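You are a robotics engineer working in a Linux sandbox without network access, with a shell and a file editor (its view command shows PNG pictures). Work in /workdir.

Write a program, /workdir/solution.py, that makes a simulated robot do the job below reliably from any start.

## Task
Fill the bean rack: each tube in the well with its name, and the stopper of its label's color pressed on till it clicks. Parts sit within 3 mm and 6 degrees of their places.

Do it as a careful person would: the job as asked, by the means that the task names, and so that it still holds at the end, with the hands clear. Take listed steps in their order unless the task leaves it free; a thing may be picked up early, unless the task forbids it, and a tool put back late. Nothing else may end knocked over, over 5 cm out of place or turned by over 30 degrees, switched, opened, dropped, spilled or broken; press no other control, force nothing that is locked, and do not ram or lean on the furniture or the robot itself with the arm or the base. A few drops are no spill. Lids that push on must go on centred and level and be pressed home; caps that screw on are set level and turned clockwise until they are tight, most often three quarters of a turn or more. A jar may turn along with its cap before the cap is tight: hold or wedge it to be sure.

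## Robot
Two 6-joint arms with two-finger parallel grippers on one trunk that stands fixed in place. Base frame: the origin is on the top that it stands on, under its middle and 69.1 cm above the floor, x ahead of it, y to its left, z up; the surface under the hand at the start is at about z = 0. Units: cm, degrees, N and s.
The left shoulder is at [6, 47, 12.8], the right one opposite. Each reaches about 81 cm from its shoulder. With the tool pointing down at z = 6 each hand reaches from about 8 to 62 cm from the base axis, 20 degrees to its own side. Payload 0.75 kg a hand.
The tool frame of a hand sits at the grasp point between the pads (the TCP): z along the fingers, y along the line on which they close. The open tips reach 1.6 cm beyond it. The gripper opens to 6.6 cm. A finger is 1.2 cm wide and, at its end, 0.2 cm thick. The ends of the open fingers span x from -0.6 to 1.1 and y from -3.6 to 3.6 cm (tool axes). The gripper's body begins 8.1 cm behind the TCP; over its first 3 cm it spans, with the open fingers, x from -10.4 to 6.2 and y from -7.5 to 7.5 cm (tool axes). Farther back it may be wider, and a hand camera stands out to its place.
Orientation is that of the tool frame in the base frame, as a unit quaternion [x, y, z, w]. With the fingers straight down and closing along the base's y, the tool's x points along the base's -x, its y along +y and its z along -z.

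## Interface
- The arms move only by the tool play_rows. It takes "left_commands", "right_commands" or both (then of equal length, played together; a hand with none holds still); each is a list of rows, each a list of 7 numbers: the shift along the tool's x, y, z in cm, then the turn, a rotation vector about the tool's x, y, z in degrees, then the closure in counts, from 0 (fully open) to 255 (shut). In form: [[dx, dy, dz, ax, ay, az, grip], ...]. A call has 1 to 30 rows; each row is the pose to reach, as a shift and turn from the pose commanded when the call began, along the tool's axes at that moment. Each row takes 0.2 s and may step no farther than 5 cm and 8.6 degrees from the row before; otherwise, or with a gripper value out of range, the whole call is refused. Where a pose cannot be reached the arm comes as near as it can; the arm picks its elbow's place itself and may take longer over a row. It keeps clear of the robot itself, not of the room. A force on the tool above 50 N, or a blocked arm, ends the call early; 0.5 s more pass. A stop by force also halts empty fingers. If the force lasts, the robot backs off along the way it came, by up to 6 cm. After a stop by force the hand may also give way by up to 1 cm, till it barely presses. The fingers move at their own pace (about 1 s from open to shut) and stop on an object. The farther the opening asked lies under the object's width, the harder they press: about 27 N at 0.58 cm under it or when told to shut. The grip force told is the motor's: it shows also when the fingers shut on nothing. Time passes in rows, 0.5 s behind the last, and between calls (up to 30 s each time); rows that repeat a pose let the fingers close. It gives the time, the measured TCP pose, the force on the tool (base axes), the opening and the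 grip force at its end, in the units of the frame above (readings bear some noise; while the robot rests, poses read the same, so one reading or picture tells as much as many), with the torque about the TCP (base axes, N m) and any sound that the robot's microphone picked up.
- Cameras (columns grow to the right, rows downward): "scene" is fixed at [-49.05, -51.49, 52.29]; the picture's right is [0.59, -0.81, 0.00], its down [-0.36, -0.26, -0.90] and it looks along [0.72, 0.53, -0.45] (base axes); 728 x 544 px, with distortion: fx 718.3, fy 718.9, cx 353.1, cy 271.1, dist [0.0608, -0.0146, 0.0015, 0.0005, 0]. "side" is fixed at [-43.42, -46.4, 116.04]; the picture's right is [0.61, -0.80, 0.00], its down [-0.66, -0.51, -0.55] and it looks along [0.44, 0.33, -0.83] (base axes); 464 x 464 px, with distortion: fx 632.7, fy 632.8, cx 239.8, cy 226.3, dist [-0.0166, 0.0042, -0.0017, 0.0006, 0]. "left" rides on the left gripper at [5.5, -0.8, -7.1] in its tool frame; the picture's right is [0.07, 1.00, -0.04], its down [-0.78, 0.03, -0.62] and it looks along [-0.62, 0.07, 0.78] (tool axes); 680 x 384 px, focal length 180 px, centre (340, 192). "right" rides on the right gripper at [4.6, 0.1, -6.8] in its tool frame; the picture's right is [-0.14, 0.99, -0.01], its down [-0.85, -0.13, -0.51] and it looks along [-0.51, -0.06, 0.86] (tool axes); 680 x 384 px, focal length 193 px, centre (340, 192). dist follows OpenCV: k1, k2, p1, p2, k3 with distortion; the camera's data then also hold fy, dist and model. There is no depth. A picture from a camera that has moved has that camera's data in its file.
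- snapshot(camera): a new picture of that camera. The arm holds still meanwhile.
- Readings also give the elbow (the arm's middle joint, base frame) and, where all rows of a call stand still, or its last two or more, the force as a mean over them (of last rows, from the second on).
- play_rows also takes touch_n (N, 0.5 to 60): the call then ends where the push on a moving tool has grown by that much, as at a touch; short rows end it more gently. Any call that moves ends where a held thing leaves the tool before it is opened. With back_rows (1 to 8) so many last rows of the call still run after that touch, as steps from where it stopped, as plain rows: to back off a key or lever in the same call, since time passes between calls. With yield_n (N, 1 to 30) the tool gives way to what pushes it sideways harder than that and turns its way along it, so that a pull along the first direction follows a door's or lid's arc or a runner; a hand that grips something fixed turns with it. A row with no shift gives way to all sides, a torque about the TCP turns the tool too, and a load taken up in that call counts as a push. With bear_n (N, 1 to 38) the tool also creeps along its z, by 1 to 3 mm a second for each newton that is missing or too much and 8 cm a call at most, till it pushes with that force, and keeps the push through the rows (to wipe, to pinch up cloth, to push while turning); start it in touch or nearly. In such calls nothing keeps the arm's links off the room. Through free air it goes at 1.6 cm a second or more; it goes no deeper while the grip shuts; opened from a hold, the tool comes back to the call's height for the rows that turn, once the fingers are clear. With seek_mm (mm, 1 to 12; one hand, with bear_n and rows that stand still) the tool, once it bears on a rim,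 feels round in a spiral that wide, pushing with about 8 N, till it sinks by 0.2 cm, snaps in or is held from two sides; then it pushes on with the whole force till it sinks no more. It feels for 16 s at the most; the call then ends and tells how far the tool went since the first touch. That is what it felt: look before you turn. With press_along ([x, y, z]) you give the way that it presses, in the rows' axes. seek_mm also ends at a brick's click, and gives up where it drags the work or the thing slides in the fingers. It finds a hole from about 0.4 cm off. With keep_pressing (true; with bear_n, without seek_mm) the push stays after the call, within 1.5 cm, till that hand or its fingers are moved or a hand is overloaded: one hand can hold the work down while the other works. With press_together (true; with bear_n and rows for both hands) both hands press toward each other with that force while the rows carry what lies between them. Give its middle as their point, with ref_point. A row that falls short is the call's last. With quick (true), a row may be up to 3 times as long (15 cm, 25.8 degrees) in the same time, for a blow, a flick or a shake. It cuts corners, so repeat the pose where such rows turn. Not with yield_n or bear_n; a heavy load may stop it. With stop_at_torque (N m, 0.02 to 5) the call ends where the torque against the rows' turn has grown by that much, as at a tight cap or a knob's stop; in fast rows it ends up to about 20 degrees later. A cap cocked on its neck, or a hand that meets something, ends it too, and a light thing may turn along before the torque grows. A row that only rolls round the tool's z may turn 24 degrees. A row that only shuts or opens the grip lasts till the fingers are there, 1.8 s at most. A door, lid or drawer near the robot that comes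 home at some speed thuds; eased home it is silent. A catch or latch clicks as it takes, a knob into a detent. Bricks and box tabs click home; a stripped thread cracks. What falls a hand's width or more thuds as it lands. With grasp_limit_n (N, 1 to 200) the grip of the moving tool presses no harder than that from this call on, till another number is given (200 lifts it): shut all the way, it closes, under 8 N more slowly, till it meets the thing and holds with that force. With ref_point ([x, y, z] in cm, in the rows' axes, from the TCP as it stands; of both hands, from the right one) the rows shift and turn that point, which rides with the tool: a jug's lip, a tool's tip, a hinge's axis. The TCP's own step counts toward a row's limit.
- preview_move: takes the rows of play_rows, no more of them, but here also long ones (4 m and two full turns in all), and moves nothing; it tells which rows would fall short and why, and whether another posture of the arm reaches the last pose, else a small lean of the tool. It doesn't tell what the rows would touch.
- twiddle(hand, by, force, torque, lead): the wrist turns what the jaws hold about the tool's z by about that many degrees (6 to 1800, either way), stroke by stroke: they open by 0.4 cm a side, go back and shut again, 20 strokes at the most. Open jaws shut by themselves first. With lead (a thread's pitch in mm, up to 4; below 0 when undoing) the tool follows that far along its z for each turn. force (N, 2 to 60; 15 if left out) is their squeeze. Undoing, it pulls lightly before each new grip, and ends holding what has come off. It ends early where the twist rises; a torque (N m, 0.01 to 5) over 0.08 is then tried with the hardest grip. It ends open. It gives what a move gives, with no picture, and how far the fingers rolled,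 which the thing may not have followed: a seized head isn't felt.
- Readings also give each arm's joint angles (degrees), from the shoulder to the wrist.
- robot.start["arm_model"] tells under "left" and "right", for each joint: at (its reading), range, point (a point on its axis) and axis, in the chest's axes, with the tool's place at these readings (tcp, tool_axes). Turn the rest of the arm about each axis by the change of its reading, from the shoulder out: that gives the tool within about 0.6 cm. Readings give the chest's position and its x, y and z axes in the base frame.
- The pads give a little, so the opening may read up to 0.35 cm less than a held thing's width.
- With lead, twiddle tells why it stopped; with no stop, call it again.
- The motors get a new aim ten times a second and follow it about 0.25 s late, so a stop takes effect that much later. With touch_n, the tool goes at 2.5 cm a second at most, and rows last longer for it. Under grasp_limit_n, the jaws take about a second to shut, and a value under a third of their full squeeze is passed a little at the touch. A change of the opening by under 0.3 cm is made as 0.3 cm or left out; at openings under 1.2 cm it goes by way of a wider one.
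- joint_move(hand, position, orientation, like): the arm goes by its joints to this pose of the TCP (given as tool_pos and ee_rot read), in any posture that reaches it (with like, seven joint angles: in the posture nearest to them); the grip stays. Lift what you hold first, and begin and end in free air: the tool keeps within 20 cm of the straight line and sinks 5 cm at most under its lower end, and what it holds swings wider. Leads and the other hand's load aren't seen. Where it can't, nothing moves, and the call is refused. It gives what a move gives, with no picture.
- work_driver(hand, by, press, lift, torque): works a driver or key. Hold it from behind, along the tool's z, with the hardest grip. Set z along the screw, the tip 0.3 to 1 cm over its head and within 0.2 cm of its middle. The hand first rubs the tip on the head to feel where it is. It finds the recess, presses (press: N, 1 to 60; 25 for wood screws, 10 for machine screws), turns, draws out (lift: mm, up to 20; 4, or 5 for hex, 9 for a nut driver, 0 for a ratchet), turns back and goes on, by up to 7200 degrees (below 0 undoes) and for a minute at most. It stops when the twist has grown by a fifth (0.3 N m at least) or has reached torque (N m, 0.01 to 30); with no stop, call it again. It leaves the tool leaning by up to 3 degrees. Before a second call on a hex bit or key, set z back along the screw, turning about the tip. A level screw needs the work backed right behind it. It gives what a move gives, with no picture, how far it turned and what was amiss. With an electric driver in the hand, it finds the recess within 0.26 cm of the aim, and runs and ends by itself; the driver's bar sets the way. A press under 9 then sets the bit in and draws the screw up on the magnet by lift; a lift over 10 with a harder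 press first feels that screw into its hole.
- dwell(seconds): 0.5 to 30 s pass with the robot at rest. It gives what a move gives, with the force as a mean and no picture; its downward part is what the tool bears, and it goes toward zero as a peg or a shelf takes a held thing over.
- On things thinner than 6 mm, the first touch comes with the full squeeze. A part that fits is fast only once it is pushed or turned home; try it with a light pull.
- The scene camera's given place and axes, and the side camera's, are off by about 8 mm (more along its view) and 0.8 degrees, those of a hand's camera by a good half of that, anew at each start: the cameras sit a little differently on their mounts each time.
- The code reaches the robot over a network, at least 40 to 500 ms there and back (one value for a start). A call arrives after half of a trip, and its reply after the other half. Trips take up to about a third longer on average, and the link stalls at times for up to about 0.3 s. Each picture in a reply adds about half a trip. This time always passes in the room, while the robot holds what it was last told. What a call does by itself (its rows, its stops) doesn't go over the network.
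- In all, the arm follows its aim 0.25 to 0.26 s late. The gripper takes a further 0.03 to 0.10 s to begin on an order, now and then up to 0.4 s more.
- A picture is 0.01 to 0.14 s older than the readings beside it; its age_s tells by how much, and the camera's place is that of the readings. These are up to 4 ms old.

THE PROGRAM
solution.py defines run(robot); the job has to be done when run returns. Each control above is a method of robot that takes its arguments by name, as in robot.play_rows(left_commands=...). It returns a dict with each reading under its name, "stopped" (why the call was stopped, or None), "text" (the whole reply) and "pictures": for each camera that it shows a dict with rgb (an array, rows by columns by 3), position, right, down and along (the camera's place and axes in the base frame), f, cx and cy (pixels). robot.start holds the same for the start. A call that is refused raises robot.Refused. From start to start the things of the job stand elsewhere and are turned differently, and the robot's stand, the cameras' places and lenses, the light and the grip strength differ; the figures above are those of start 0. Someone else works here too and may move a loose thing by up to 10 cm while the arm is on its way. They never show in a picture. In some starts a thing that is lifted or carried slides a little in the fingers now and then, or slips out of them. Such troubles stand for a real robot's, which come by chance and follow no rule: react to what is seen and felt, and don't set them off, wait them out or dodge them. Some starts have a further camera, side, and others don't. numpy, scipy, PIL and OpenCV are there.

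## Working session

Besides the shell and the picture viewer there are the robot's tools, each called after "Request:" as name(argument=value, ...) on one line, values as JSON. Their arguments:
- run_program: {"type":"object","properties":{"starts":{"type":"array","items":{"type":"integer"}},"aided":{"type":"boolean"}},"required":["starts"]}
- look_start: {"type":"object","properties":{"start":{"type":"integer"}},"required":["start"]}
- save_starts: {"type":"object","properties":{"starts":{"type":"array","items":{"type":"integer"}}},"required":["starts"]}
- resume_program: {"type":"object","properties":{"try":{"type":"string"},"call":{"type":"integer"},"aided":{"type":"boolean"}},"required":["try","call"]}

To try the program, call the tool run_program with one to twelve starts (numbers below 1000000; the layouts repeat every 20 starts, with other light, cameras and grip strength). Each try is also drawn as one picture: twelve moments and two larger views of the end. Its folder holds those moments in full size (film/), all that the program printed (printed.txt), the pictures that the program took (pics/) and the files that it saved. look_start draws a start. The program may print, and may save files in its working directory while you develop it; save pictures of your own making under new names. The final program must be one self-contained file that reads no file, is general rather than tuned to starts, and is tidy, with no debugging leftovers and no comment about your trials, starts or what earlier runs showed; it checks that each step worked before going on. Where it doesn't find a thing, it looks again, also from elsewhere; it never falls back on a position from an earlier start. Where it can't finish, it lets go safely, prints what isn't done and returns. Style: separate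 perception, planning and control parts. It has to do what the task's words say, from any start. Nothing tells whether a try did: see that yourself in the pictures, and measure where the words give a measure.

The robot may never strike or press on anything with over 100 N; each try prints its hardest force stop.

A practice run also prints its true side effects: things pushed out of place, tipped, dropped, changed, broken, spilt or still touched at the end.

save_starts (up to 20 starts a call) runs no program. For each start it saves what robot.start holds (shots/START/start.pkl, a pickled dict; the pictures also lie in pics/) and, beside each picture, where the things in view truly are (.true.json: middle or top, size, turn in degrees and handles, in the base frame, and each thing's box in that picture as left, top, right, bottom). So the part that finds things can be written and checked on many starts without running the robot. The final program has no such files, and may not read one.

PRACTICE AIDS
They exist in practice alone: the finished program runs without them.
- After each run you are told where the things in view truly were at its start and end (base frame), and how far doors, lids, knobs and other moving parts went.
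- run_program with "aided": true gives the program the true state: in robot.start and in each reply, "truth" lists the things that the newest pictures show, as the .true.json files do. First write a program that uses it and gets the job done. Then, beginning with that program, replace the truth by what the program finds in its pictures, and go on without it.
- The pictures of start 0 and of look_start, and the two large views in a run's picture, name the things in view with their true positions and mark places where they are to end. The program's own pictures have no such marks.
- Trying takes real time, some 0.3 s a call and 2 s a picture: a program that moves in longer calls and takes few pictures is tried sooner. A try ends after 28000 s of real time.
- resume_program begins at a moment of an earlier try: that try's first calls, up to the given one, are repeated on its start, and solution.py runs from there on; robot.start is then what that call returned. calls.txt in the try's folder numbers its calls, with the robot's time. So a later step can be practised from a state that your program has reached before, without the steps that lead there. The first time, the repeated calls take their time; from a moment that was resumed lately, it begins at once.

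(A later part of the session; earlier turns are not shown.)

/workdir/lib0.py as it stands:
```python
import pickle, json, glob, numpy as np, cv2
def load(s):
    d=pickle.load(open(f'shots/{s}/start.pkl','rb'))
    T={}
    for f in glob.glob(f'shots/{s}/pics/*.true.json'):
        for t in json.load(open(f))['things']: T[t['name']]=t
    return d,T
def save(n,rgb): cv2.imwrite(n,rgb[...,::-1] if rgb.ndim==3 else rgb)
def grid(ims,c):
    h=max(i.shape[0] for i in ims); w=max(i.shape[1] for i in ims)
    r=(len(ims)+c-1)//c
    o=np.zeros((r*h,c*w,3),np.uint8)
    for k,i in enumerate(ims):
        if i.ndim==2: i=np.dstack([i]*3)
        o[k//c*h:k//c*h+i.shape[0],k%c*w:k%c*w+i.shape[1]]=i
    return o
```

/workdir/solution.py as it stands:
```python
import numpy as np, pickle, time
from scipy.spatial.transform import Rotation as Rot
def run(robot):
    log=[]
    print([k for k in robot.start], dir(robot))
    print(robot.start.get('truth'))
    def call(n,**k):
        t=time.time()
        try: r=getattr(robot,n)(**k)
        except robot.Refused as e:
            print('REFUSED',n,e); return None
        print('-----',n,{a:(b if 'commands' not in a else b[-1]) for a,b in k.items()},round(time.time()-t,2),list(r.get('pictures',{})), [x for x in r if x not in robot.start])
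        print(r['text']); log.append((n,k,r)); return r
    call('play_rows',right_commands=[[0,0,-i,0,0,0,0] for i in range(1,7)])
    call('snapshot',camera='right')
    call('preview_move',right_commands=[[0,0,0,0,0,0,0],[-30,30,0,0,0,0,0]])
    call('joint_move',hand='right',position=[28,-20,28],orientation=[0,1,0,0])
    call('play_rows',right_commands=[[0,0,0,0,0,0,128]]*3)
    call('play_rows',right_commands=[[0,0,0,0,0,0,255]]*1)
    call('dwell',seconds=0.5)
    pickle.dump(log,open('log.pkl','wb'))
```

```bash
cd /workdir && ls -R runs/002_start0 | head -40; cat runs/002_start0/calls.txt | cut -c1-200; grep -v -e '^left' -e '^chest' runs/002_start0/printed.txt | cut -c1-700 | head -60
```

```text
runs/002_start0:
calls.txt
film
film.png
log.pkl
pics
printed.txt
solution.py

runs/002_start0/film:
00_0s.png
01_0s.png
02_0s.png
03_6s.png
04_6s.png
05_6s.png
06_6s.png
07_6s.png
08_6s.png
09_8s.png
10_8s.png
11_8s.png

runs/002_start0/pics:
000_left.json
000_left.png
000_right.json
000_right.png
000_scene.json
000_scene.png
000_side.json
000_side.png
002_right.json
002_right.png
1 1.8 s play_rows
2 2.0 s snapshot
3 2.2 s preview_move
4 3.2 s joint_move
5 4.9 s play_rows
6 6.3 s play_rows
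7 7.5 s dwell
['stopped', 'text', 't', 'left_tool_pos', 'left_ee_rot', 'left_ft_force', 'left_torque', 'left_opening', 'left_grip_force', 'left_joint angles', 'left_elbow', 'right_tool_pos', 'right_ee_rot', 'right_ft_force', 'right_torque', 'right_opening', 'right_grip_force', 'right_joint angles', 'right_elbow', 'chest position', 'chest axes', 'truth', 'pictures', 'arm_model'] ['Refused', '__class__', '__copy__', '__deepcopy__', '__delattr__', '__dict__', '__dir__', '__doc__', '__eq__', '__firstlineno__', '__format__', '__ge__', '__getattr__', '__getattribute__', '__getstate__', '__gt__', '__hash__', '__init__', '__init_subclass__', '__le__', '__lt__', '__module__', '__ne__', '__new__', '__reduce__', '__
[{'name': 'java bean tube', 'centre': [44.7, 16.3, 4.6], 'size': [3.4, 3.4, 9.3], 'yaw': -19.0, 'tilt': 0, 'foot_top_z': [0.0, 9.2]}, {'name': 'decaf bean tube', 'centre': [40.4, 11.3, 4.6], 'size': [3.4, 3.4, 9.3], 'yaw': -150.0, 'tilt': 0, 'foot_top_z': [0.0, 9.2]}, {'name': 'kenya bean tube', 'centre': [28.0, -27.3, 4.6], 'size': [3.4, 3.4, 9.3], 'yaw': 161.0, 'tilt': 0, 'foot_top_z': [0.0, 9.2]}, {'name': 'peru bean tube', 'centre': [38.9, -11.9, 4.6], 'size': [3.4, 3.4, 9.3], 'yaw': 9.0, 'tilt': 0, 'foot_top_z': [0.0, 9.2]}, {'name': 'blue stopper', 'centre': [4.9, -30.0, 1.2], 'size': [3.8, 3.8, 2.5], 'yaw': -89.0, 'tilt': 0, 'foot_top_z': [0.0, 2.5]}, {'name': 'yellow stopper', 'centr
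----- play_rows {'right_commands': [0, 0, -6, 0, 0, 0, 0]} 0.92 [] ["right joints allow a turn about the tool's z of"]
t: 1.8
right_tool_pos: [34.26, -23.83, 27.9]
right_ee_rot: [-0.003, 1.0, -0.008, -0.009]
right_ft_force: [-6.8, -5.6, -5.4]
right_torque: [0.09, -0.05, 0.05]
right_opening: 6.61
right_grip_force: 0.0
right_joint angles: [39.4, 3.0, 0.0, 76.6, 0.0, 101.8, 39.1]
right_elbow: [11.81, -42.19, 42.49]
right joints allow a turn about the tool's z of: [130.0, -210.0]
----- snapshot {'camera': 'right'} 0.53 ['right'] ['taken']
taken
----- preview_move {'right_commands': [-30, 30, 0, 0, 0, 0, 0]} 0.17 [] ['right hand would fall short']
right hand would fall short: row 2 (row 2: joint 5 at its end (1 is at the shoulder); short by 30.1 cm and 0.0 degrees; no clear posture reaches the last pose from here)
----- joint_move {'hand': 'right', 'position': [28, -20, 28], 'orientation': [0, 1, 0, 0]} 0.52 [] []
t: 3.2
right_tool_pos: [28.27, -19.79, 27.15]
right_ee_rot: [-0.004, 1.0, -0.012, -0.009]
right_ft_force: [6.9, 6.9, 4.5]
right_torque: [-0.05, 0.05, 0.15]
right_opening: 6.61
right_grip_force: 0.1
right_joint angles: [50.7, 0.2, 0.0, 81.5, 0.0, 100.0, 50.2]
right_elbow: [9.8, -42.3, 42.82]
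----- play_rows {'right_commands': [0, 0, 0, 0, 0, 0, 128]} 0.66 [] ['left_mean force', 'right_mean force', "right joints allow a turn about the tool's z of"]
t: 4.9
right_tool_pos: [28.23, -19.86, 27.09]
right_ee_rot: [-0.002, 1.0, -0.011, -0.008]
right_ft_force: [5.8, 7.4, 4.1]
right_mean force: [6.08, 7.04, 4.47]
right_torque: [-0.11, 0.0, -0.01]
right_opening: 3.29
right_grip_force: 0.0
right_joint angles: [50.7, 0.0, 0.0, 81.9, 0.0, 99.7, 50.4]
right_elbow: [9.8, -42.4, 42.8]
right joints allow a turn about the tool's z of: [120.0, -220.0]
----- play_rows {'right_commands': [0, 0, 0, 0, 0, 0, 255]} 0.62 [] ['left_mean force', 'right_mean force', "right joints allow a turn about the tool's z of"]
t: 6.3
right_tool_pos: [28.23, -19.85, 27.09]
right_ee_rot: [-0.002, 1.0, -0.011, -0.008]
right_ft_force: [4.9, 6.3, 3.5]
right_mean force: [5.49, 6.28, 3.47]
right_torque: [-0.09, 0.0, 0.05]
right_opening: 0.0
right_grip_force: 21.6
right_joint angles: [50.7, 0.0, 0.0, 81.9, 0.0, 99.7, 50.4]
right_elbow: [9.8, -42.4, 42.8]
right joints allow a turn about the tool's z of: [120.0, -220.0]
----- dwell {'seconds': 0.5} 0.78 [] ['left_mean force', 'right_mean force']
t: 7.5
right_tool_pos: [28.23, -19.85, 27.09]
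right_ee_rot: [-0.002, 1.0, -0.011, -0.008]
right_ft_force: [4.7, 6.6, 3.7]
right_mean force: [5.07, 6.27, 3.2]
right_torque: [-0.09, 0.01, 0.01]
right_opening: 0.0
right_grip_force: 21.5
```

Request:
save_starts(starts=[20,21,22,23,24,25,26,27,28,29,30,31,32,33,34,35,36,37,38,39])

```text
shots/20: start.pkl, pics/000_scene.true.json, pics/000_right.true.json, pics/000_left.true.json, pics/000_side.true.json
shots/21: start.pkl, pics/000_scene.true.json, pics/000_right.true.json, pics/000_left.true.json, pics/000_side.true.json
shots/22: start.pkl, pics/000_scene.true.json, pics/000_right.true.json, pics/000_left.true.json, pics/000_side.true.json
shots/23: start.pkl, pics/000_scene.true.json, pics/000_right.true.json, pics/000_left.true.json, pics/000_side.true.json
shots/24: start.pkl, pics/000_scene.true.json, pics/000_right.true.json, pics/000_left.true.json, pics/000_side.true.json
shots/25: start.pkl, pics/000_scene.true.json, pics/000_right.true.json, pics/000_left.true.json, pics/000_side.true.json
shots/26: start.pkl, pics/000_scene.true.json, pics/000_right.true.json, pics/000_left.true.json, pics/000_side.true.json
shots/27: start.pkl, pics/000_scene.true.json, pics/000_right.true.json, pics/000_left.true.json, pics/000_side.true.json
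shots/28: start.pkl, pics/000_scene.true.json, pics/000_right.true.json, pics/000_left.true.json, pics/000_side.true.json
shots/29: start.pkl, pics/000_scene.true.json, pics/000_right.true.json, pics/000_left.true.json, pics/000_side.true.json
shots/30: start.pkl, pics/000_scene.true.json, pics/000_right.true.json, pics/000_left.true.json, pics/000_side.true.json
shots/31: start.pkl, pics/000_scene.true.json, pics/000_right.true.json, pics/000_left.true.json, pics/000_side.true.json
shots/32: start.pkl, pics/000_scene.true.json, pics/000_right.true.json, pics/000_left.true.json, pics/000_side.true.json
shots/33: start.pkl, pics/000_scene.true.json, pics/000_right.true.json, pics/000_left.true.json, pics/000_side.true.json
shots/34: start.pkl, pics/000_scene.true.json, pics/000_right.true.json, pics/000_left.true.json, pics/000_side.true.json
shots/35: start.pkl, pics/000_scene.true.json, pics/000_right.true.json, pics/000_left.true.json, pics/000_side.true.json
shots/36: start.pkl, pics/000_scene.true.json, pics/000_right.true.json, pics/000_left.true.json, pics/000_side.true.json
shots/37: start.pkl, pics/000_scene.true.json, pics/000_right.true.json, pics/000_left.true.json, pics/000_side.true.json
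shots/38: start.pkl, pics/000_scene.true.json, pics/000_right.true.json, pics/000_left.true.json, pics/000_side.true.json
shots/39: start.pkl, pics/000_scene.true.json, pics/000_right.true.json, pics/000_left.true.json, pics/000_side.true.json
```

```bash
cd /workdir && python3 -c "
from lib0 import *
from scipy.spatial.transform import Rotation as Rot
np.set_printoptions(precision=2,suppress=True)
for s in range(20,40):
    d,T=load(s); d0,T0=load(s-20)
    print('==',s,list(d['pictures'])[3:],'maxdiff',round(max(np.linalg.norm(np.subtract(T[n]['centre'],T0[n]['centre'])[:2]) for n in T if n in T0),1),[T[n]['size'] for n in ('bean rack','red stopper','java bean tube') if n in T],T['red stopper']['foot_top_z'],max(t['tilt'] for t in T.values()),set(T)^set(T0))
    for h in ('left',):
        R=Rot.from_quat(d[h+'_ee_rot']).as_matrix(); p=d['pictures'][h]
        print('      ',R.T@(p['position']-d[h+'_tool_pos']),R.T@p['along'],R.T@p['right'],p['f'],p.get('dist'))
save('tmp/g0.png',cv2.resize(grid([load(s)[0]['pictures']['scene']['rgb'] for s in range(20,26)],3),None,fx=.7,fy=.7,interpolation=cv2.INTER_AREA))
"
```

```text
== 20 ['side'] maxdiff 0.1 [[24.6, 8.9, 3.4], [3.8, 3.8, 2.5], [3.4, 3.4, 9.3]] [0.0, 2.5] 0 set()
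       [ 5.43 -0.51 -7.15] [-0.56  0.02  0.83] [0.07 1.   0.03] 203.0 None
== 21 ['side'] maxdiff 0.0 [[24.2, 8.7, 3.1], [3.8, 3.8, 2.3], [3.4, 3.4, 8.5]] [-0.1, 2.2] 0 set()
       [ 4.64 -0.32 -6.75] [-0.61  0.01  0.79] [0.11 0.99 0.08] 187.3 None
== 22 ['side'] maxdiff 0.1 [[25.9, 9.3, 3.0], [4.0, 4.0, 2.2], [3.6, 3.6, 8.2]] [-0.6, 1.7] 0 set()
       [ 5.5  -0.   -6.99] [-0.5   0.02  0.86] [-0.02  1.   -0.03] 177.1 None
== 23 ['side'] maxdiff 12.5 [[24.5, 8.8, 3.1], [3.8, 3.8, 2.3], [3.4, 3.4, 8.5]] [-0.1, 2.2] 0 {'dish soap'}
       [ 5.46  0.03 -7.1 ] [-0.54  0.08  0.84] [ 0.09  1.   -0.03] 205.7 None
== 24 ['side'] maxdiff 0.0 [[24.0, 8.6, 3.3], [3.7, 3.7, 2.4], [3.4, 3.4, 9.0]] [-0.8, 1.6] 0 set()
       [ 4.75 -0.66 -6.6 ] [-0.59  0.04  0.81] [0.08 1.   0.01] 168.7 None
== 25 ['side'] maxdiff 0.0 [[24.8, 8.9, 3.5], [3.9, 3.9, 2.6], [3.5, 3.5, 9.5]] [-0.9, 1.7] 0 {'dish soap'}
       [ 4.87 -0.4  -7.15] [-0.53  0.08  0.84] [ 0.04  1.   -0.07] 206.5 None
== 26 ['side'] maxdiff 0.0 [[23.4, 8.4, 3.4], [3.7, 3.7, 2.5], [3.3, 3.3, 9.3]] [-0.8, 1.7] 0 {'scrap tray', 'drip nozzle', 'valve block'}
       [ 5.38  0.11 -6.97] [-0.52  0.08  0.85] [ 0.09  0.99 -0.04] 192.7 None
== 27 ['side'] maxdiff 0.0 [[26.4, 9.5, 3.3], [4.1, 4.1, 2.5], [3.7, 3.7, 9.1]] [-0.8, 1.6] 0 set()
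       [ 4.72 -0.62 -6.73] [-0.64  0.    0.77] [0.02 1.   0.01] 168.4 None
== 28 ['side'] maxdiff 0.0 [[23.3, 8.4, 3.1], [3.6, 3.6, 2.3], [3.3, 3.3, 8.4]] [-0.7, 1.6] 0 set()
       [ 4.93 -0.14 -7.09] [-0.63  0.04  0.77] [0.09 1.   0.02] 178.3 None
== 29 ['side'] maxdiff 0.1 [[24.8, 8.9, 3.2], [3.9, 3.9, 2.4], [3.5, 3.5, 8.9]] [-0.8, 1.6] 0 {'cracked seal', 'scrap tray'}
       [ 5.05  0.21 -6.87] [-0.55 -0.03  0.84] [0.05 1.   0.06] 164.1 None
== 30 ['side'] maxdiff 0.0 [[24.9, 9.0, 3.2], [3.9, 3.9, 2.4], [3.5, 3.5, 8.8]] [-0.6, 1.8] 0 {'cracked seal', 'red seal'}
       [ 4.6   0.14 -6.53] [-0.53  0.07  0.84] [0.14 0.99 0.  ] 165.5 None
== 31 ['side'] maxdiff 0.0 [[24.1, 8.7, 3.3], [3.8, 3.8, 2.5], [3.4, 3.4, 9.1]] [-0.2, 2.2] 0 {'scrap tray'}
       [ 4.9  -0.16 -7.17] [-0.55  0.07  0.84] [ 0.04  1.   -0.05] 182.7 None
== 32 ['side'] maxdiff 0.0 [[23.6, 8.5, 3.3], [3.7, 3.7, 2.4], [3.3, 3.3, 9.0]] [-0.8, 1.6] 0 set()
       [ 4.79  0.28 -7.11] [-0.59  0.05  0.81] [ 0.02  1.   -0.05] 179.6 None
== 33 ['side'] maxdiff 0.0 [[25.9, 9.3, 3.2], [4.0, 4.0, 2.4], [3.6, 3.6, 8.9]] [-0.6, 1.8] 0 {'cracked seal'}
       [ 5.13  0.04 -6.52] [-0.52 -0.01  0.85] [-0.04  1.   -0.01] 203.0 None
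== 34 ['side'] maxdiff 0.0 [[25.0, 9.0, 3.2], [3.9, 3.9, 2.4], [3.5, 3.5, 8.8]] [-0.8, 1.6] 0 {'tap leaflet'}
       [ 5.02 -0.89 -7.09] [-0.57 -0.01  0.82] [0.09 0.99 0.08] 194.9 None
== 35 ['side'] maxdiff 0.0 [[23.7, 8.5, 3.1], [3.7, 3.7, 2.3], [3.3, 3.3, 8.5]] [-0.5, 1.8] 0 {'cracked seal'}
       [ 5.6  -0.5  -7.09] [-0.6   0.05  0.8 ] [0.1  0.99 0.01] 204.7 None
== 36 ['side'] maxdiff 0.0 [[24.9, 9.0, 3.3], [3.9, 3.9, 2.5], [3.5, 3.5, 9.2]] [-0.5, 2.0] 0 set()
       [ 4.84 -0.55 -6.8 ] [-0.64 -0.    0.77] [0.03 1.   0.03] 175.3 None
== 37 ['side'] maxdiff 0.0 [[25.7, 9.3, 3.0], [4.0, 4.0, 2.3], [3.6, 3.6, 8.3]] [-0.2, 2.0] 0 set()
       [ 5.36 -0.54 -6.77] [-0.55  0.05  0.83] [0.14 0.99 0.03] 171.6 None
== 38 ['side'] maxdiff 0.0 [[26.1, 9.4, 3.1], [4.1, 4.1, 2.4], [3.7, 3.7, 8.7]] [-0.1, 2.2] 0 {'red seal'}
       [ 4.3  -0.7  -6.47] [-0.57  0.1   0.82] [ 0.14  0.99 -0.03] 193.4 None
== 39 ['side'] maxdiff 0.0 [[3.7, 3.7, 2.2], [3.4, 3.4, 8.2]] [-0.7, 1.6] 0 {'drip nozzle'}
       [ 5.41 -0.44 -7.06] [-0.6   0.03  0.8 ] [0.09 1.   0.03] 190.3 None
```

View /workdir/tmp/g0.png

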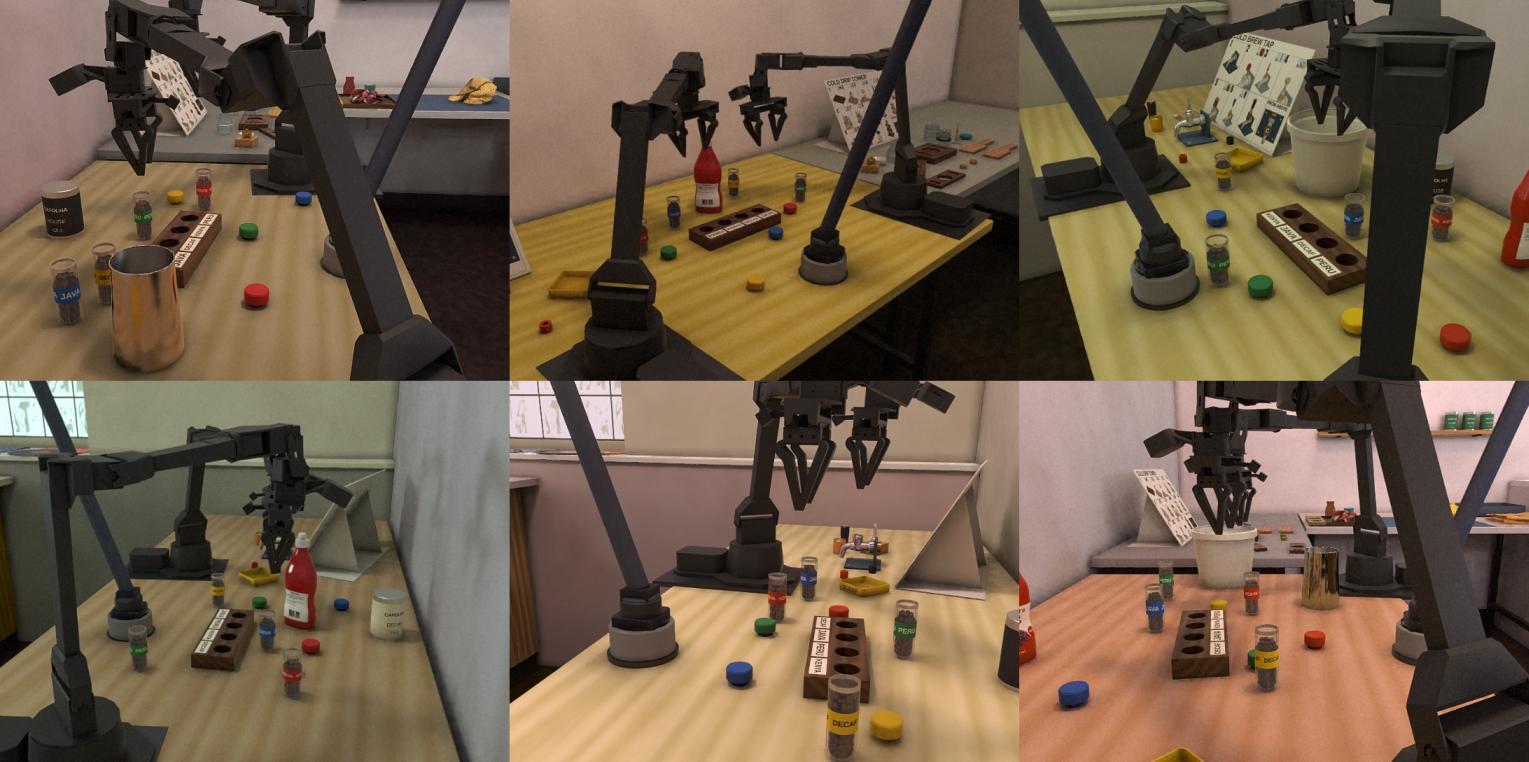

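```bash
cd /workdir && mkdir -p src exp && cat > src/a_kin.py <<'E'
import itertools
import math

import cv2
import numpy as np
from scipy import ndimage, optimize
from scipy.spatial.transform import Rotation

HANDS = ("left", "right")
UP = np.array([0.0, 0.0, 1.0])


# =============================================================================
# Geometry
# =============================================================================

def unit(v):
    v = np.asarray(v, float)
    return v / np.maximum(np.linalg.norm(v, axis=-1, keepdims=True), 1e-12)


def norm(v):
    return float(np.linalg.norm(v))


def rot(vec):
    """Rotation matrix of a rotation vector (radians)."""
    return cv2.Rodrigues(np.asarray(vec, float).reshape(3, 1))[0]


def rotvec(matrix):
    return Rotation.from_matrix(matrix).as_rotvec()


def wrap(angle):
    return (angle + math.pi) % (2 * math.pi) - math.pi


def tool_axes(heading, lean):
    """Tool axes with a level closing line; the fingers lean from straight down toward the heading."""
    c, s, cl, sl = math.cos(heading), math.sin(heading), math.cos(lean), math.sin(lean)
    return np.array([[-cl * c, -s, sl * c], [-cl * s, c, sl * s], [-sl, 0.0, -cl]])


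class Kinematics:
    """One arm: waist, shoulder, elbow and a spherical wrist. Angles are in radians."""

    MOVING = [0, 1, 3, 4, 5, 6]

    def __init__(self, model, chest):
        self.at = np.radians(model["at"])[self.MOVING]
        self.limits = np.radians(model["range"])[self.MOVING]
        self.points = np.array(model["point"])[self.MOVING] + chest
        self.axes = unit(np.array(model["axis"])[self.MOVING])
        self.tcp = np.array(model["tcp"]) + chest
        self.tool = Rotation.from_matrix(np.array(model["tool_axes"]).T).as_matrix()
        self.tcp, self.tool, self.points, self.axes = self.chain(np.zeros(6))
        self.at = np.zeros(6)
        self.axes, self.tool = np.round(self.axes), np.round(self.tool)
        self.shoulder = self.points[1]
        upper = self.points[2] - self.shoulder
        self.upper, self.upper_bend = norm(upper), math.atan2(upper[0], upper[2])
        self.fore = norm(self.points[4] - self.points[2])
        self.hand = norm(self.tcp - self.points[4])
        self.points[2:, :2] = self.tcp[:2] = self.points[2, 0], self.shoulder[1]
        self.signs = self.axes.sum(axis=1)

    def chain(self, q):
        """TCP, tool axes, and a point and the axis of each joint."""
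        turn, shift = np.eye(3), np.zeros(3)
        points, axes = np.empty((6, 3)), np.empty((6, 3))
        for i in range(6):
            points[i], axes[i] = turn @ self.points[i] + shift, turn @ self.axes[i]
            step = rot(axes[i] * (q[i] - self.at[i]))
            turn, shift = step @ turn, step @ (shift - points[i]) + points[i]
        return turn @ self.tcp + shift, turn @ self.tool, points, axes

    def forward(self, q):
        return self.chain(q)[:2]

    def jacobian(self, q):
        """Shift (cm) and turn of the tool for each joint's turn, in base axes."""
        tcp, _, points, axes = self.chain(q)
        return np.vstack([np.cross(axes, tcp - points).T, axes.T])

    def inverse(self, pos, axes):
        """Elbow-up joint angles for a tool pose, or None where it is out of reach."""
        dx, dy, dz = pos - self.hand * axes[:, 2] - self.shoulder
        out = math.hypot(dx, dy)
        cosine = (out * out + dz * dz - self.upper ** 2 - self.fore ** 2) / (2 * self.upper * self.fore)
        if abs(cosine) >= 1:
            return None
        bend, waist = math.acos(cosine), math.atan2(dy, dx)
        upper = math.atan2(out, dz) - math.atan2(self.fore * math.sin(bend), self.upper + self.fore * cosine)
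        wrist = (rot([0, 0, waist]) @ rot([0, upper + bend, 0])).T @ axes @ self.tool.T
        angles = [waist, upper - self.upper_bend, bend + self.upper_bend, math.atan2(wrist[1, 2], wrist[0, 2]),
                  math.acos(min(1.0, max(-1.0, wrist[2, 2]))), math.atan2(wrist[2, 1], -wrist[2, 0])]
        return np.array(angles) * self.signs
E
cat > exp/rec.py <<'E'

import pickle, time
class Rec:
    def __init__(s, robot):
        s.r=robot; s.start=robot.start; s.Refused=robot.Refused; s.log=[('start',{},s.strip(robot.start))]
    def strip(s,r):
        r=dict(r); r['pictures']={c:{k:v for k,v in p.items() if k!='rgb'} for c,p in (r.get('pictures') or {}).items()}; return r
    def __getattr__(s,n):
        def f(**k):
            try: r=getattr(s.r,n)(**k)
            except s.Refused as e:
                s.log.append((n,k,{'refused':str(e)})); raise
            s.log.append((n,k,s.strip(r))); return r
        return f
    def note(s,**k): s.log[-1][2].setdefault('notes',{}).update(k)
    def save(s): pickle.dump(s.log,open('log.pkl','wb'))
E
cat > exp/simple.py <<'E'
class Simple:
    def __init__(s,robot,h):
        s.robot=robot; s.h=h; st=robot.start
        s.kin=Kinematics(st['arm_model'][h],np.array([0,0,12.8])); s.grip=0; s.last=st
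        p=np.array(st[h+'_tool_pos']); R=Rotation.from_quat(st[h+'_ee_rot']).as_matrix()
        s.p,s.R=p,R
        s.go([p[0],p[1],max(p[2],29)],R)
        s.sync()
    def meas(s): return np.array(s.last[s.h+'_tool_pos']),Rotation.from_quat(s.last[s.h+'_ee_rot']).as_matrix()
    def sync(s):
        p,R=s.meas(); p=p+[0,0,0.5]
        try:
            s.last=s.robot.joint_move(hand=s.h,position=p.tolist(),orientation=Rotation.from_matrix(R).as_quat().tolist())
            s.p,s.R=p,R; s.robot.note(cmd=(s.h,p,R))
        except s.robot.Refused as e: print('refused',e)
    def go(s,p,R,step=3.,hold=0,**k):
        p=np.array(p,float); d=s.R.T@(p-s.p); a=np.degrees(rotvec(s.R.T@R))
        n=int(max(1,np.ceil(norm(d)/step),np.ceil(norm(a)/7)))
        if n+hold>30:
            s.go((p+s.p)/2,s.R@rot(np.radians(a)/2),step); return s.go(p,R,step,hold,**k)
        rows=[[*(d*i/n),*(a*i/n),s.grip] for i in range(1,n+1)]; rows+=rows[-1:]*hold
        s.last=s.robot.play_rows(**{s.h+'_commands':[[float(x) for x in r] for r in rows]},**k)
        s.p,s.R=p,R; s.robot.note(cmd=(s.h,p,R))
        if s.last['stopped'] or 'short' in s.last['text']: print(s.h,p,s.last['stopped'],[l for l in s.last['text'].split('\n') if 'short' in l])
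        return s.last
    def g(s,c,**k):
        s.grip=c; return s.go(s.p,s.R,**k)
    def snap(s,c=None): return s.robot.snapshot(camera=c or s.h)
E
cat > exp/e1.py <<'E'
def run(robot):
    robot=Rec(robot)
    try:
        A={h:Simple(robot,h) for h in HANDS}
        r=np.radians
        for h,sg in (('left',1),('right',-1)):
            A[h].go([30,sg*38,32],tool_axes(r(-20*sg),0)); A[h].sync()
        for c in robot.start['pictures']: robot.snapshot(camera=c)
        for h,sg in (('left',1),('right',-1)):
            a=A[h]
            for g in (100,170,255): a.g(g); a.snap()
            a.g(0)
            for x,y,z,hd,ln in [(18,30,31,-50,10),(14,22,31,-10,0),(22,12,31,-50,20),(28,5,31,-20,15),(38,5,31,-50,35),(48,12,31,-45,35),(45,25,31,-80,15),(52,33,31,-90,10),(35,30,31,-30,15),(28,25,31,40,0),(25,25,31,-140,0),(30,38,32,-20,0)]:
                p=np.array([x,sg*y,z]);R=tool_axes(r(hd*sg),r(ln))
                q=a.kin.inverse(p,R)
                if q is None or (q<a.kin.limits[:,0]).any() or (q>a.kin.limits[:,1]).any(): print('no',p,q); continue
                a.go(p,R,hold=2); a.snap()
                if x in (22,28,38): a.snap('scene')
    finally: robot.save()
E
python3 -c "
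import sys; sys.path.insert(0,'src')
from a_kin import *
from lib0 import *
np.set_printoptions(precision=3,suppress=True)
for s in (0,1,5,19):
  d,T=load(s)
  for h in HANDS:
    k=Kinematics(d['arm_model'][h],np.array([0,0,12.8]))
    q=np.radians(d['arm_model'][h]['at'])[k.MOVING]
    p,R=k.forward(q)
    print(p-d[h+'_tool_pos'],np.degrees(rotvec(R.T@Rotation.from_quat(d[h+'_ee_rot']).as_matrix())),np.degrees(k.inverse(p,R)-q),k.signs,round(k.upper,2),round(k.fore,2),round(k.hand,2))
print(k.tool,k.points)
"; cat src/a_kin.py exp/rec.py exp/simple.py exp/e1.py > solution.py
```

```text
[-0.019 -0.003 -0.005] [-0.039 -0.04  -0.091] [-0.  0. -0.  0.  0.  0.] [-1.  1.  1. -1.  1. -1.] 30.59 30.0 19.98
[-0.026 -0.007 -0.017] [-0.001 -0.067 -0.033] [-0. -0. -0.  0.  0. -0.] [1. 1. 1. 1. 1. 1.] 30.59 30.0 19.97
[-0.002  0.002  0.002] [-0.025 -0.069 -0.014] [-0. -0. -0.  0.  0.  0.] [-1.  1.  1. -1.  1. -1.] 30.59 30.01 19.98
[-0.    -0.008  0.032] [ 0.007 -0.033  0.052] [-0. -0.  0. -0. -0. -0.] [1. 1. 1. 1. 1. 1.] 30.59 30.0 19.97
[-0.011  0.013  0.006] [-0.023 -0.03   0.039] [-0. -0.  0. -0. -0. -0.] [-1.  1.  1. -1.  1. -1.] 30.59 30.0 19.98
[-0.004  0.006  0.005] [ 0.013 -0.033  0.062] [-0.  0. -0.  0.  0.  0.] [1. 1. 1. 1. 1. 1.] 30.59 30.01 19.97
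[-0.033  0.006  0.004] [-0.011 -0.039  0.   ] [ 0. -0.  0.  0.  0. -0.] [-1.  1.  1. -1.  1. -1.] 30.59 29.99 19.98
[-0.008  0.008  0.025] [-0.037 -0.016  0.017] [ 0. -0. -0. -0.  0.  0.] [1. 1. 1. 1. 1. 1.] 30.59 30.0 19.97
[[ 1. -0. -0.]
 [ 0.  1. -0.]
 [ 0.  0.  1.]] [[  6.    -47.      8.   ]
 [  6.    -47.     12.8  ]
 [ 11.955 -47.     42.806]
 [ 11.955 -47.     62.809]
 [ 11.955 -47.     72.806]
 [ 11.955 -47.     83.278]]
```

Request:
run_program(starts=[0,1,2,4,6,9,13,25], aided=true)

```text
start 0: the program ran to its end; ended at 99 s after 82 calls; force stops 0; side effects: none; picture: runs/004_start0/film.png
truly, at the start (base frame, cm): java bean tube middle [44.7, 16.3, 4.6], turned -19.0 degrees; decaf bean tube middle [40.4, 11.3, 4.6], turned -150.0 degrees; kenya bean tube middle [28.0, -27.3, 4.6], turned 161.0 degrees; peru bean tube middle [38.9, -11.9, 4.6], turned 9.0 degrees; blue stopper middle [4.9, -30.0, 1.2], turned -89.0 degrees; yellow stopper middle [35.0, -31.1, 1.2], turned -67.0 degrees; red stopper middle [17.4, 12.4, 1.2], turned -141.0 degrees; green stopper middle [18.1, -11.5, 1.2], turned -56.0 degrees; steel pitcher middle [32.2, 23.3, 6.7], turned -127.0 degrees; bean rack middle [30.7, -5.2, 1.6], turned -103.0 degrees; coffee tin middle [55.3, -14.7, 5.0], turned 172.0 degrees; scrap tray middle [37.7, 41.8, 1.0], turned -126.0 degrees
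truly, at the end (base frame, cm): java bean tube middle [44.7, 16.3, 4.6], turned -19.0 degrees; decaf bean tube middle [40.4, 11.3, 4.6], turned -150.0 degrees; kenya bean tube middle [28.0, -27.3, 4.6], turned 161.0 degrees; peru bean tube middle [38.9, -11.9, 4.6], turned 9.0 degrees; blue stopper middle [4.9, -30.0, 1.2], turned -89.0 degrees; yellow stopper middle [35.0, -31.1, 1.2], turned -67.0 degrees; red stopper middle [17.4, 12.4, 1.2], turned -141.0 degrees; green stopper middle [18.1, -11.5, 1.2], turned -56.0 degrees; steel pitcher middle [32.2, 23.3, 6.7], turned -127.0 degrees; scrap tray middle [37.7, 41.8, 1.0], turned -126.0 degrees; red seal middle [24.5, 51.8, 0.9], turned 97.0 degrees; cracked seal middle [44.3, 55.5, 0.9], turned 111.0 degrees; coffee tin middle [55.3, -14.7, 5.0], turned 172.0 degrees; bean rack middle [30.7, -5.2, 1.6], turned -103.0 degrees
left [34.6  7.  29. ] None ['left hand out of reach, approached as far as the arm can: row 2 (row 2: joint 5 at its end (1 is at the shoulder); short by 1.4 cm and 0.0 degrees)']
refused it found no way there; nothing moved

start 1: the program ran to its end; ended at 108 s after 82 calls; force stops 0; side effects: none; picture: runs/004_start1/film.png
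truly, at the start (base frame, cm): peru bean tube middle [29.6, -29.1, 4.1], turned -157.0 degrees; kenya bean tube middle [37.3, 22.1, 4.1], turned 113.0 degrees; decaf bean tube middle [46.8, -18.2, 4.1], turned -76.0 degrees; java bean tube middle [42.4, 8.1, 4.1], turned -119.0 degrees; green stopper middle [30.7, 19.3, 1.0], turned 121.0 degrees; red stopper middle [26.4, -20.4, 1.0], turned -108.0 degrees; yellow stopper middle [6.6, 15.0, 1.0], turned 34.0 degrees; blue stopper middle [19.0, -5.8, 1.0], turned 86.0 degrees; dish soap middle [44.1, -5.7, 11.1], turned 39.0 degrees; bean rack middle [29.0, -1.6, 1.4], turned -95.0 degrees; scrap tray middle [34.3, 41.1, 0.9], turned -50.0 degrees
truly, at the end (base frame, cm): peru bean tube middle [29.6, -29.1, 4.1], turned -157.0 degrees; kenya bean tube middle [37.3, 22.1, 4.1], turned 113.0 degrees; decaf bean tube middle [46.8, -18.2, 4.1], turned -76.0 degrees; java bean tube middle [42.4, 8.1, 4.1], turned -119.0 degrees; green stopper middle [30.7, 19.3, 1.0], turned 121.0 degrees; red stopper middle [26.4, -20.4, 1.0], turned -108.0 degrees; yellow stopper middle [6.6, 15.0, 1.0], turned 34.0 degrees; blue stopper middle [19.0, -5.8, 1.0], turned 86.0 degrees; scrap tray middle [34.3, 41.1, 0.9], turned -50.0 degrees; red seal middle [25.0, 51.9, 0.7], turned 127.0 degrees; cracked seal middle [43.2, 51.8, 0.7], turned 100.0 degrees; drip nozzle middle [29.0, -67.5, 2.8], turned 117.0 degrees; dish soap middle [44.1, -5.7, 11.1], turned 39.0 degrees; valve block middle [29.0, -67.5, 1.0], turned -63.0 degrees; tap leaflet middle [56.7, 65.3, 13.3], turned -90.0 degrees

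start 2: the program ran to its end; ended at 118 s after 82 calls; force stops 0; side effects: none; picture: runs/004_start2/film.png
truly, at the start (base frame, cm): kenya bean tube middle [50.2, -9.3, 3.5], turned 13.0 degrees; java bean tube middle [36.4, -0.7, 3.5], turned -106.0 degrees; decaf bean tube middle [23.2, 31.3, 3.5], turned -158.0 degrees; peru bean tube middle [8.4, -2.4, 3.5], turned -87.0 degrees; red stopper middle [31.5, -32.2, 0.5], turned -53.0 degrees; blue stopper middle [15.4, 16.5, 0.5], turned 136.0 degrees; yellow stopper middle [21.4, -22.8, 0.5], turned -144.0 degrees; green stopper middle [13.1, -8.4, 0.5], turned 89.0 degrees; dish soap middle [57.3, -22.2, 10.7], turned 172.0 degrees; bean rack middle [26.6, -1.3, 0.9], turned -90.0 degrees; white pail middle [44.8, 21.6, 7.2], turned -82.0 degrees; coffee tin middle [60.3, 3.6, 4.4], turned -41.0 degrees; scrap tray middle [32.0, 42.8, 0.6], turned -63.0 degrees
truly, at the end (base frame, cm): kenya bean tube middle [50.2, -9.3, 3.5], turned 13.0 degrees; java bean tube middle [36.4, -0.7, 3.5], turned -106.0 degrees; decaf bean tube middle [23.2, 31.3, 3.5], turned -158.0 degrees; peru bean tube middle [8.4, -2.4, 3.5], turned -87.0 degrees; red stopper middle [31.5, -32.2, 0.5], turned -53.0 degrees; blue stopper middle [15.4, 16.5, 0.5], turned 136.0 degrees; yellow stopper middle [21.4, -22.8, 0.5], turned -144.0 degrees; green stopper middle [13.1, -8.4, 0.5], turned 89.0 degrees; scrap tray middle [32.0, 42.8, 0.6], turned -63.0 degrees; white pail middle [44.8, 21.6, 7.2], turned -82.0 degrees; red seal middle [20.0, 51.5, 0.4], turned 77.0 degrees; cracked seal middle [35.8, 57.9, 0.4], turned 55.0 degrees; dish soap middle [57.3, -22.2, 10.7], turned 172.0 degrees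; tap leaflet middle [47.7, 64.4, 12.5], turned -84.0 degrees; valve block middle [25.4, -67.5, 1.2], turned -57.0 degrees
left [34.9   4.82 29.  ] None ['left hand out of reach, approached as far as the arm can: row 1 (row 1: joint 5 at its end (1 is at the shoulder); short by 1.4 cm and 0.0 degrees)']

start 4: the program ran to its end; ended at 91 s after 82 calls; force stops 0; side effects: none; picture: runs/004_start4/film.png
truly, at the start (base frame, cm): decaf bean tube middle [33.1, -19.6, 3.7], turned 17.0 degrees; java bean tube middle [20.8, 34.9, 3.7], turned 63.0 degrees; peru bean tube middle [40.0, 9.8, 3.7], turned -108.0 degrees; kenya bean tube middle [17.2, 20.3, 3.7], turned 74.0 degrees; yellow stopper middle [37.8, -14.5, 0.4], turned 112.0 degrees; blue stopper middle [17.5, -5.7, 0.4], turned 83.0 degrees; green stopper middle [16.6, 13.1, 0.4], turned 129.0 degrees; red stopper middle [28.4, 23.6, 0.4], turned 15.0 degrees; bean rack middle [30.2, 4.4, 0.8], turned -85.0 degrees; coffee tin middle [56.7, 4.5, 4.2], turned 140.0 degrees; scrap tray middle [32.0, 44.4, 0.2], turned -43.0 degrees
truly, at the end (base frame, cm): decaf bean tube middle [33.1, -19.6, 3.7], turned 17.0 degrees; java bean tube middle [20.8, 34.9, 3.7], turned 63.0 degrees; peru bean tube middle [40.0, 9.8, 3.7], turned -108.0 degrees; kenya bean tube middle [17.2, 20.3, 3.7], turned 74.0 degrees; yellow stopper middle [37.8, -14.5, 0.4], turned 112.0 degrees; blue stopper middle [17.5, -5.7, 0.4], turned 83.0 degrees; green stopper middle [16.6, 13.1, 0.4], turned 129.0 degrees; red stopper middle [28.4, 23.6, 0.4], turned 15.0 degrees; scrap tray middle [32.0, 44.4, 0.2], turned -43.0 degrees; red seal middle [26.6, 54.3, 0.1], turned 58.0 degrees; cracked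 seal middle [33.1, 61.4, 0.1], turned 148.0 degrees; tap leaflet middle [51.8, 66.3, 13.1], turned -101.0 degrees; drip nozzle middle [21.0, -65.1, -2.1], turned 54.0 degrees

start 6: the program ran to its end; ended at 92 s after 82 calls; force stops 0; side effects: none; picture: runs/004_start6/film.png
truly, at the start (base frame, cm): peru bean tube middle [43.5, -1.0, 3.8], turned -33.0 degrees; decaf bean tube middle [25.4, 25.0, 3.8], turned 175.0 degrees; java bean tube middle [28.5, -16.0, 3.8], turned 60.0 degrees; kenya bean tube middle [0.8, 29.2, 3.8], turned 107.0 degrees; green stopper middle [16.1, 6.3, 0.4], turned -153.0 degrees; yellow stopper middle [18.1, -10.7, 0.4], turned 59.0 degrees; blue stopper middle [44.8, -11.3, 0.4], turned -149.0 degrees; red stopper middle [46.0, 24.9, 0.4], turned -110.0 degrees; bean rack middle [30.5, 8.7, 0.9], turned -88.0 degrees; coffee tin middle [54.8, 35.9, 4.2], turned -2.0 degrees
truly, at the end (base frame, cm): peru bean tube middle [43.5, -1.0, 3.8], turned -33.0 degrees; decaf bean tube middle [25.4, 25.0, 3.8], turned 175.0 degrees; java bean tube middle [28.5, -16.0, 3.8], turned 60.0 degrees; kenya bean tube middle [0.8, 29.2, 3.8], turned 107.0 degrees; green stopper middle [16.1, 6.3, 0.4], turned -153.0 degrees; yellow stopper middle [18.1, -10.7, 0.4], turned 59.0 degrees; blue stopper middle [44.8, -11.3, 0.4], turned -149.0 degrees; red stopper middle [46.0, 24.9, 0.4], turned -110.0 degrees; scrap tray middle [28.1, 50.1, 0.4], turned -136.0 degrees; drip nozzle middle [36.0, -59.4, 4.4], turned 108.0 degrees; valve block middle [36.0, -59.4, 2.7], turned -72.0 degrees; coffee tin middle [54.8, 35.9, 4.2], turned -2.0 degrees; cracked seal middle [35.7, 60.6, 0.1], turned 115.0 degrees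; red seal middle [26.1, 61.3, 0.1], turned 113.0 degrees; bean rack middle [30.5, 8.7, 0.9], turned -88.0 degrees; white drip cone middle [40.9, -66.5, 2.3], turned 59.0 degrees

start 9: the program ran to its end; ended at 94 s after 82 calls; force stops 0; side effects: none; picture: runs/004_start9/film.png
truly, at the start (base frame, cm): decaf bean tube middle [33.2, -28.7, 3.7], turned -122.0 degrees; kenya bean tube middle [38.7, 6.7, 3.7], turned -178.0 degrees; peru bean tube middle [40.8, 29.6, 3.7], turned -149.0 degrees; java bean tube middle [20.5, 24.7, 3.7], turned -137.0 degrees; yellow stopper middle [7.2, 16.6, 0.4], turned 92.0 degrees; red stopper middle [43.0, 0.8, 0.4], turned -29.0 degrees; green stopper middle [15.9, 8.9, 0.4], turned -4.0 degrees; blue stopper middle [41.2, -19.9, 0.4], turned 27.0 degrees; bean rack middle [30.1, 1.8, 0.8], turned -87.0 degrees; coffee tin middle [59.9, -23.1, 4.2], turned 39.0 degrees
truly, at the end (base frame, cm): decaf bean tube middle [33.2, -28.7, 3.7], turned -122.0 degrees; kenya bean tube middle [38.7, 6.7, 3.7], turned -178.0 degrees; peru bean tube middle [40.8, 29.6, 3.7], turned -149.0 degrees; java bean tube middle [20.5, 24.7, 3.7], turned -137.0 degrees; yellow stopper middle [7.2, 16.6, 0.4], turned 92.0 degrees; red stopper middle [43.0, 0.8, 0.4], turned -29.0 degrees; green stopper middle [15.9, 8.9, 0.4], turned -4.0 degrees; blue stopper middle [41.2, -19.9, 0.4], turned 27.0 degrees; scrap tray middle [33.9, 54.2, 0.3], turned -149.0 degrees; drip nozzle middle [34.3, -63.6, 3.2], turned 101.0 degrees; valve block middle [34.3, -63.6, 1.4], turned -79.0 degrees; cracked seal middle [38.6, 62.6, 0.0], turned 126.0 degrees; red seal middle [26.4, 64.7, 0.0], turned 40.0 degrees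; coffee tin middle [59.9, -23.1, 4.2], turned 39.0 degrees; white drip cone middle [33.4, -70.5, 1.1], turned 90.0 degrees

start 13: the program ran to its end; ended at 97 s after 82 calls; force stops 0; side effects: none; picture: runs/004_start13/film.png
truly, at the start (base frame, cm): kenya bean tube middle [38.8, 12.6, 3.9], turned 151.0 degrees; peru bean tube middle [46.5, 6.2, 3.9], turned 152.0 degrees; decaf bean tube middle [51.5, -12.6, 3.9], turned 166.0 degrees; java bean tube middle [11.2, -29.9, 3.9], turned -57.0 degrees; red stopper middle [17.9, -14.7, 0.6], turned 17.0 degrees; green stopper middle [44.5, -27.8, 0.6], turned -16.0 degrees; yellow stopper middle [24.4, -12.9, 0.6], turned 76.0 degrees; blue stopper middle [25.2, 12.6, 0.6], turned -78.0 degrees; bean rack middle [36.0, -14.5, 1.0], turned -93.0 degrees; scrap tray middle [37.8, 27.5, 0.5], turned -52.0 degrees; coffee tin middle [63.0, -0.2, 4.4], turned 117.0 degrees; red seal middle [31.1, 38.7, 0.4], turned 72.0 degrees
truly, at the end (base frame, cm): kenya bean tube middle [38.8, 12.6, 3.9], turned 151.0 degrees; peru bean tube middle [46.5, 6.2, 3.9], turned 152.0 degrees; decaf bean tube middle [51.5, -12.6, 3.9], turned 166.0 degrees; java bean tube middle [11.2, -29.9, 3.9], turned -57.0 degrees; red stopper middle [17.9, -14.7, 0.6], turned 17.0 degrees; green stopper middle [44.5, -27.8, 0.6], turned -16.0 degrees; yellow stopper middle [24.4, -12.9, 0.6], turned 76.0 degrees; blue stopper middle [25.2, 12.6, 0.6], turned -78.0 degrees; red seal middle [31.1, 38.7, 0.4], turned 72.0 degrees; scrap tray middle [37.8, 27.5, 0.5], turned -52.0 degrees; cracked seal middle [51.6, 41.2, 0.4], turned 101.0 degrees; bean rack middle [36.0, -14.5, 1.0], turned -93.0 degrees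; ball lever middle [47.3, 69.0, 4.4], turned -95.0 degrees
left [35.04  3.3  29.  ] None ['left hand out of reach, approached as far as the arm can: row 1 (row 1: the arm is stretched; short by 1.4 cm and 0.0 degrees)']
refused it found no way there; nothing moved

start 25: the program ran to its end; ended at 107 s after 82 calls; force stops 0; side effects: none; picture: runs/004_start25/film.png
truly, at the start (base frame, cm): decaf bean tube middle [25.9, 15.6, 3.9], turned -15.0 degrees; java bean tube middle [51.6, -6.2, 3.9], turned -62.0 degrees; kenya bean tube middle [34.1, -19.3, 3.9], turned -52.0 degrees; peru bean tube middle [57.2, -28.7, 3.9], turned 68.0 degrees; yellow stopper middle [41.7, -19.2, 0.4], turned -110.0 degrees; blue stopper middle [52.1, 23.2, 0.4], turned 53.0 degrees; red stopper middle [19.3, -1.3, 0.4], turned 50.0 degrees; green stopper middle [28.2, 8.6, 0.4], turned -151.0 degrees; bean rack middle [39.7, 1.5, 0.8], turned -76.0 degrees; steel pitcher middle [18.8, -28.1, 5.8], turned -108.0 degrees; white pail middle [46.3, -46.3, 6.9], turned -159.0 degrees; dish soap middle [70.0, 11.3, 10.3], turned -114.0 degrees; scrap tray middle [32.2, 40.3, 0.2], turned -39.0 degrees
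truly, at the end (base frame, cm): decaf bean tube middle [25.9, 15.6, 3.9], turned -15.0 degrees; java bean tube middle [51.6, -6.2, 3.9], turned -62.0 degrees; kenya bean tube middle [34.1, -19.3, 3.9], turned -52.0 degrees; peru bean tube middle [57.2, -28.7, 3.9], turned 68.0 degrees; yellow stopper middle [41.7, -19.2, 0.4], turned -110.0 degrees; blue stopper middle [52.1, 23.2, 0.4], turned 53.0 degrees; red stopper middle [19.3, -1.3, 0.4], turned 50.0 degrees; green stopper middle [28.2, 8.6, 0.4], turned -151.0 degrees; steel pitcher middle [18.8, -28.1, 5.8], turned -108.0 degrees; white pail middle [46.3, -46.3, 6.9], turned -159.0 degrees; scrap tray middle [32.2, 40.3, 0.2], turned -39.0 degrees; cracked seal middle [34.6, 58.1, -0.1], turned 132.0 degrees; red seal middle [26.4, 60.0, -0.1], turned 97.0 degrees; drip nozzle middle [52.8, -66.9, 6.9], turned 111.0 degrees
```

```bash
cd /workdir; ls runs; ls runs/003*/pics | tr '\n' ' '; df -h . | tail -1
```

```text
002_start0
004_start0
004_start1
004_start13
004_start2
004_start25
004_start4
004_start6
004_start9
/dev/vda        252G  1.8G   80G   3% /ls: cannot access 'runs/003*/pics': No such file or directory
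```

```bash
cd /workdir && ls runs/004_start6/pics | grep png | tr '\n' ' '; cat >> lib0.py <<'E'
def loadrun(d):
    log=pickle.load(open(d+'/log.pkl','rb'))
    return log
def rgb_of(d,i,c): return cv2.imread(f'{d}/pics/{i:03d}_{c}.png')[...,::-1].copy()
E
python3 -c "
from lib0 import *
for d in ('runs/004_start6','runs/004_start0'):
  log=loadrun(d)
  print([(i,list(r['pictures'])) for i,(n,k,r) in enumerate(log) if r.get('pictures')][:12])
print({k:v for k,v in log[12][2].items() if k!='truth'})
d='runs/004_start6'
fs=sorted(glob.glob(d+'/pics/*left.png'))[1:]
save('tmp/g0.png',cv2.resize(grid([cv2.imread(f)[...,::-1] for f in fs[:15]],3),None,fx=.8,fy=.8,interpolation=cv2.INTER_AREA))
"
```

```text
000_left.png 000_right.png 000_scene.png 000_side.png 010_scene.png 011_right.png 012_left.png 013_side.png 015_left.png 017_left.png 019_left.png 023_left.png 025_left.png 028_left.png 029_scene.png 031_left.png 032_scene.png 034_left.png 035_scene.png 037_left.png 039_left.png 042_left.png 044_left.png 047_left.png 048_scene.png 051_left.png 053_left.png 056_right.png 058_right.png 060_right.png 064_right.png 066_right.png 068_right.png 069_scene.png 071_right.png 072_scene.png 074_right.png 075_scene.png 077_right.png 079_right.png 082_right.png 084_right.png 087_right.png 088_scene.png 091_right.png 093_right.png [(0, ['scene', 'right', 'left', 'side']), (9, ['scene']), (10, ['right']), (11, ['left']), (12, ['side']), (14, ['left']), (16, ['left']), (18, ['left']), (21, ['left']), (23, ['left']), (25, ['left']), (26, ['scene'])]
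[(0, ['scene', 'right', 'left', 'side']), (9, ['scene']), (10, ['right']), (11, ['left']), (12, ['side']), (14, ['left']), (16, ['left']), (18, ['left']), (21, ['left']), (23, ['left']), (25, ['left']), (26, ['scene'])]
{'stopped': None, 'text': 'taken', 'taken': '', 'pictures': {'side': {'position': array([-43.42, -46.4 , 116.04]), 'right': array([ 0.6051, -0.7962,  0.    ]), 'down': array([-0.6646, -0.5051, -0.5507]), 'along': array([ 0.4384,  0.3332, -0.8347]), 'f': 632.7, 'cx': 239.8, 'cy': 226.3, 'fy': 632.8, 'dist': array([-0.0166,  0.0042, -0.0017,  0.0006,  0.    ]), 'model': 'radial', 'age_s': 0.094}}}
```

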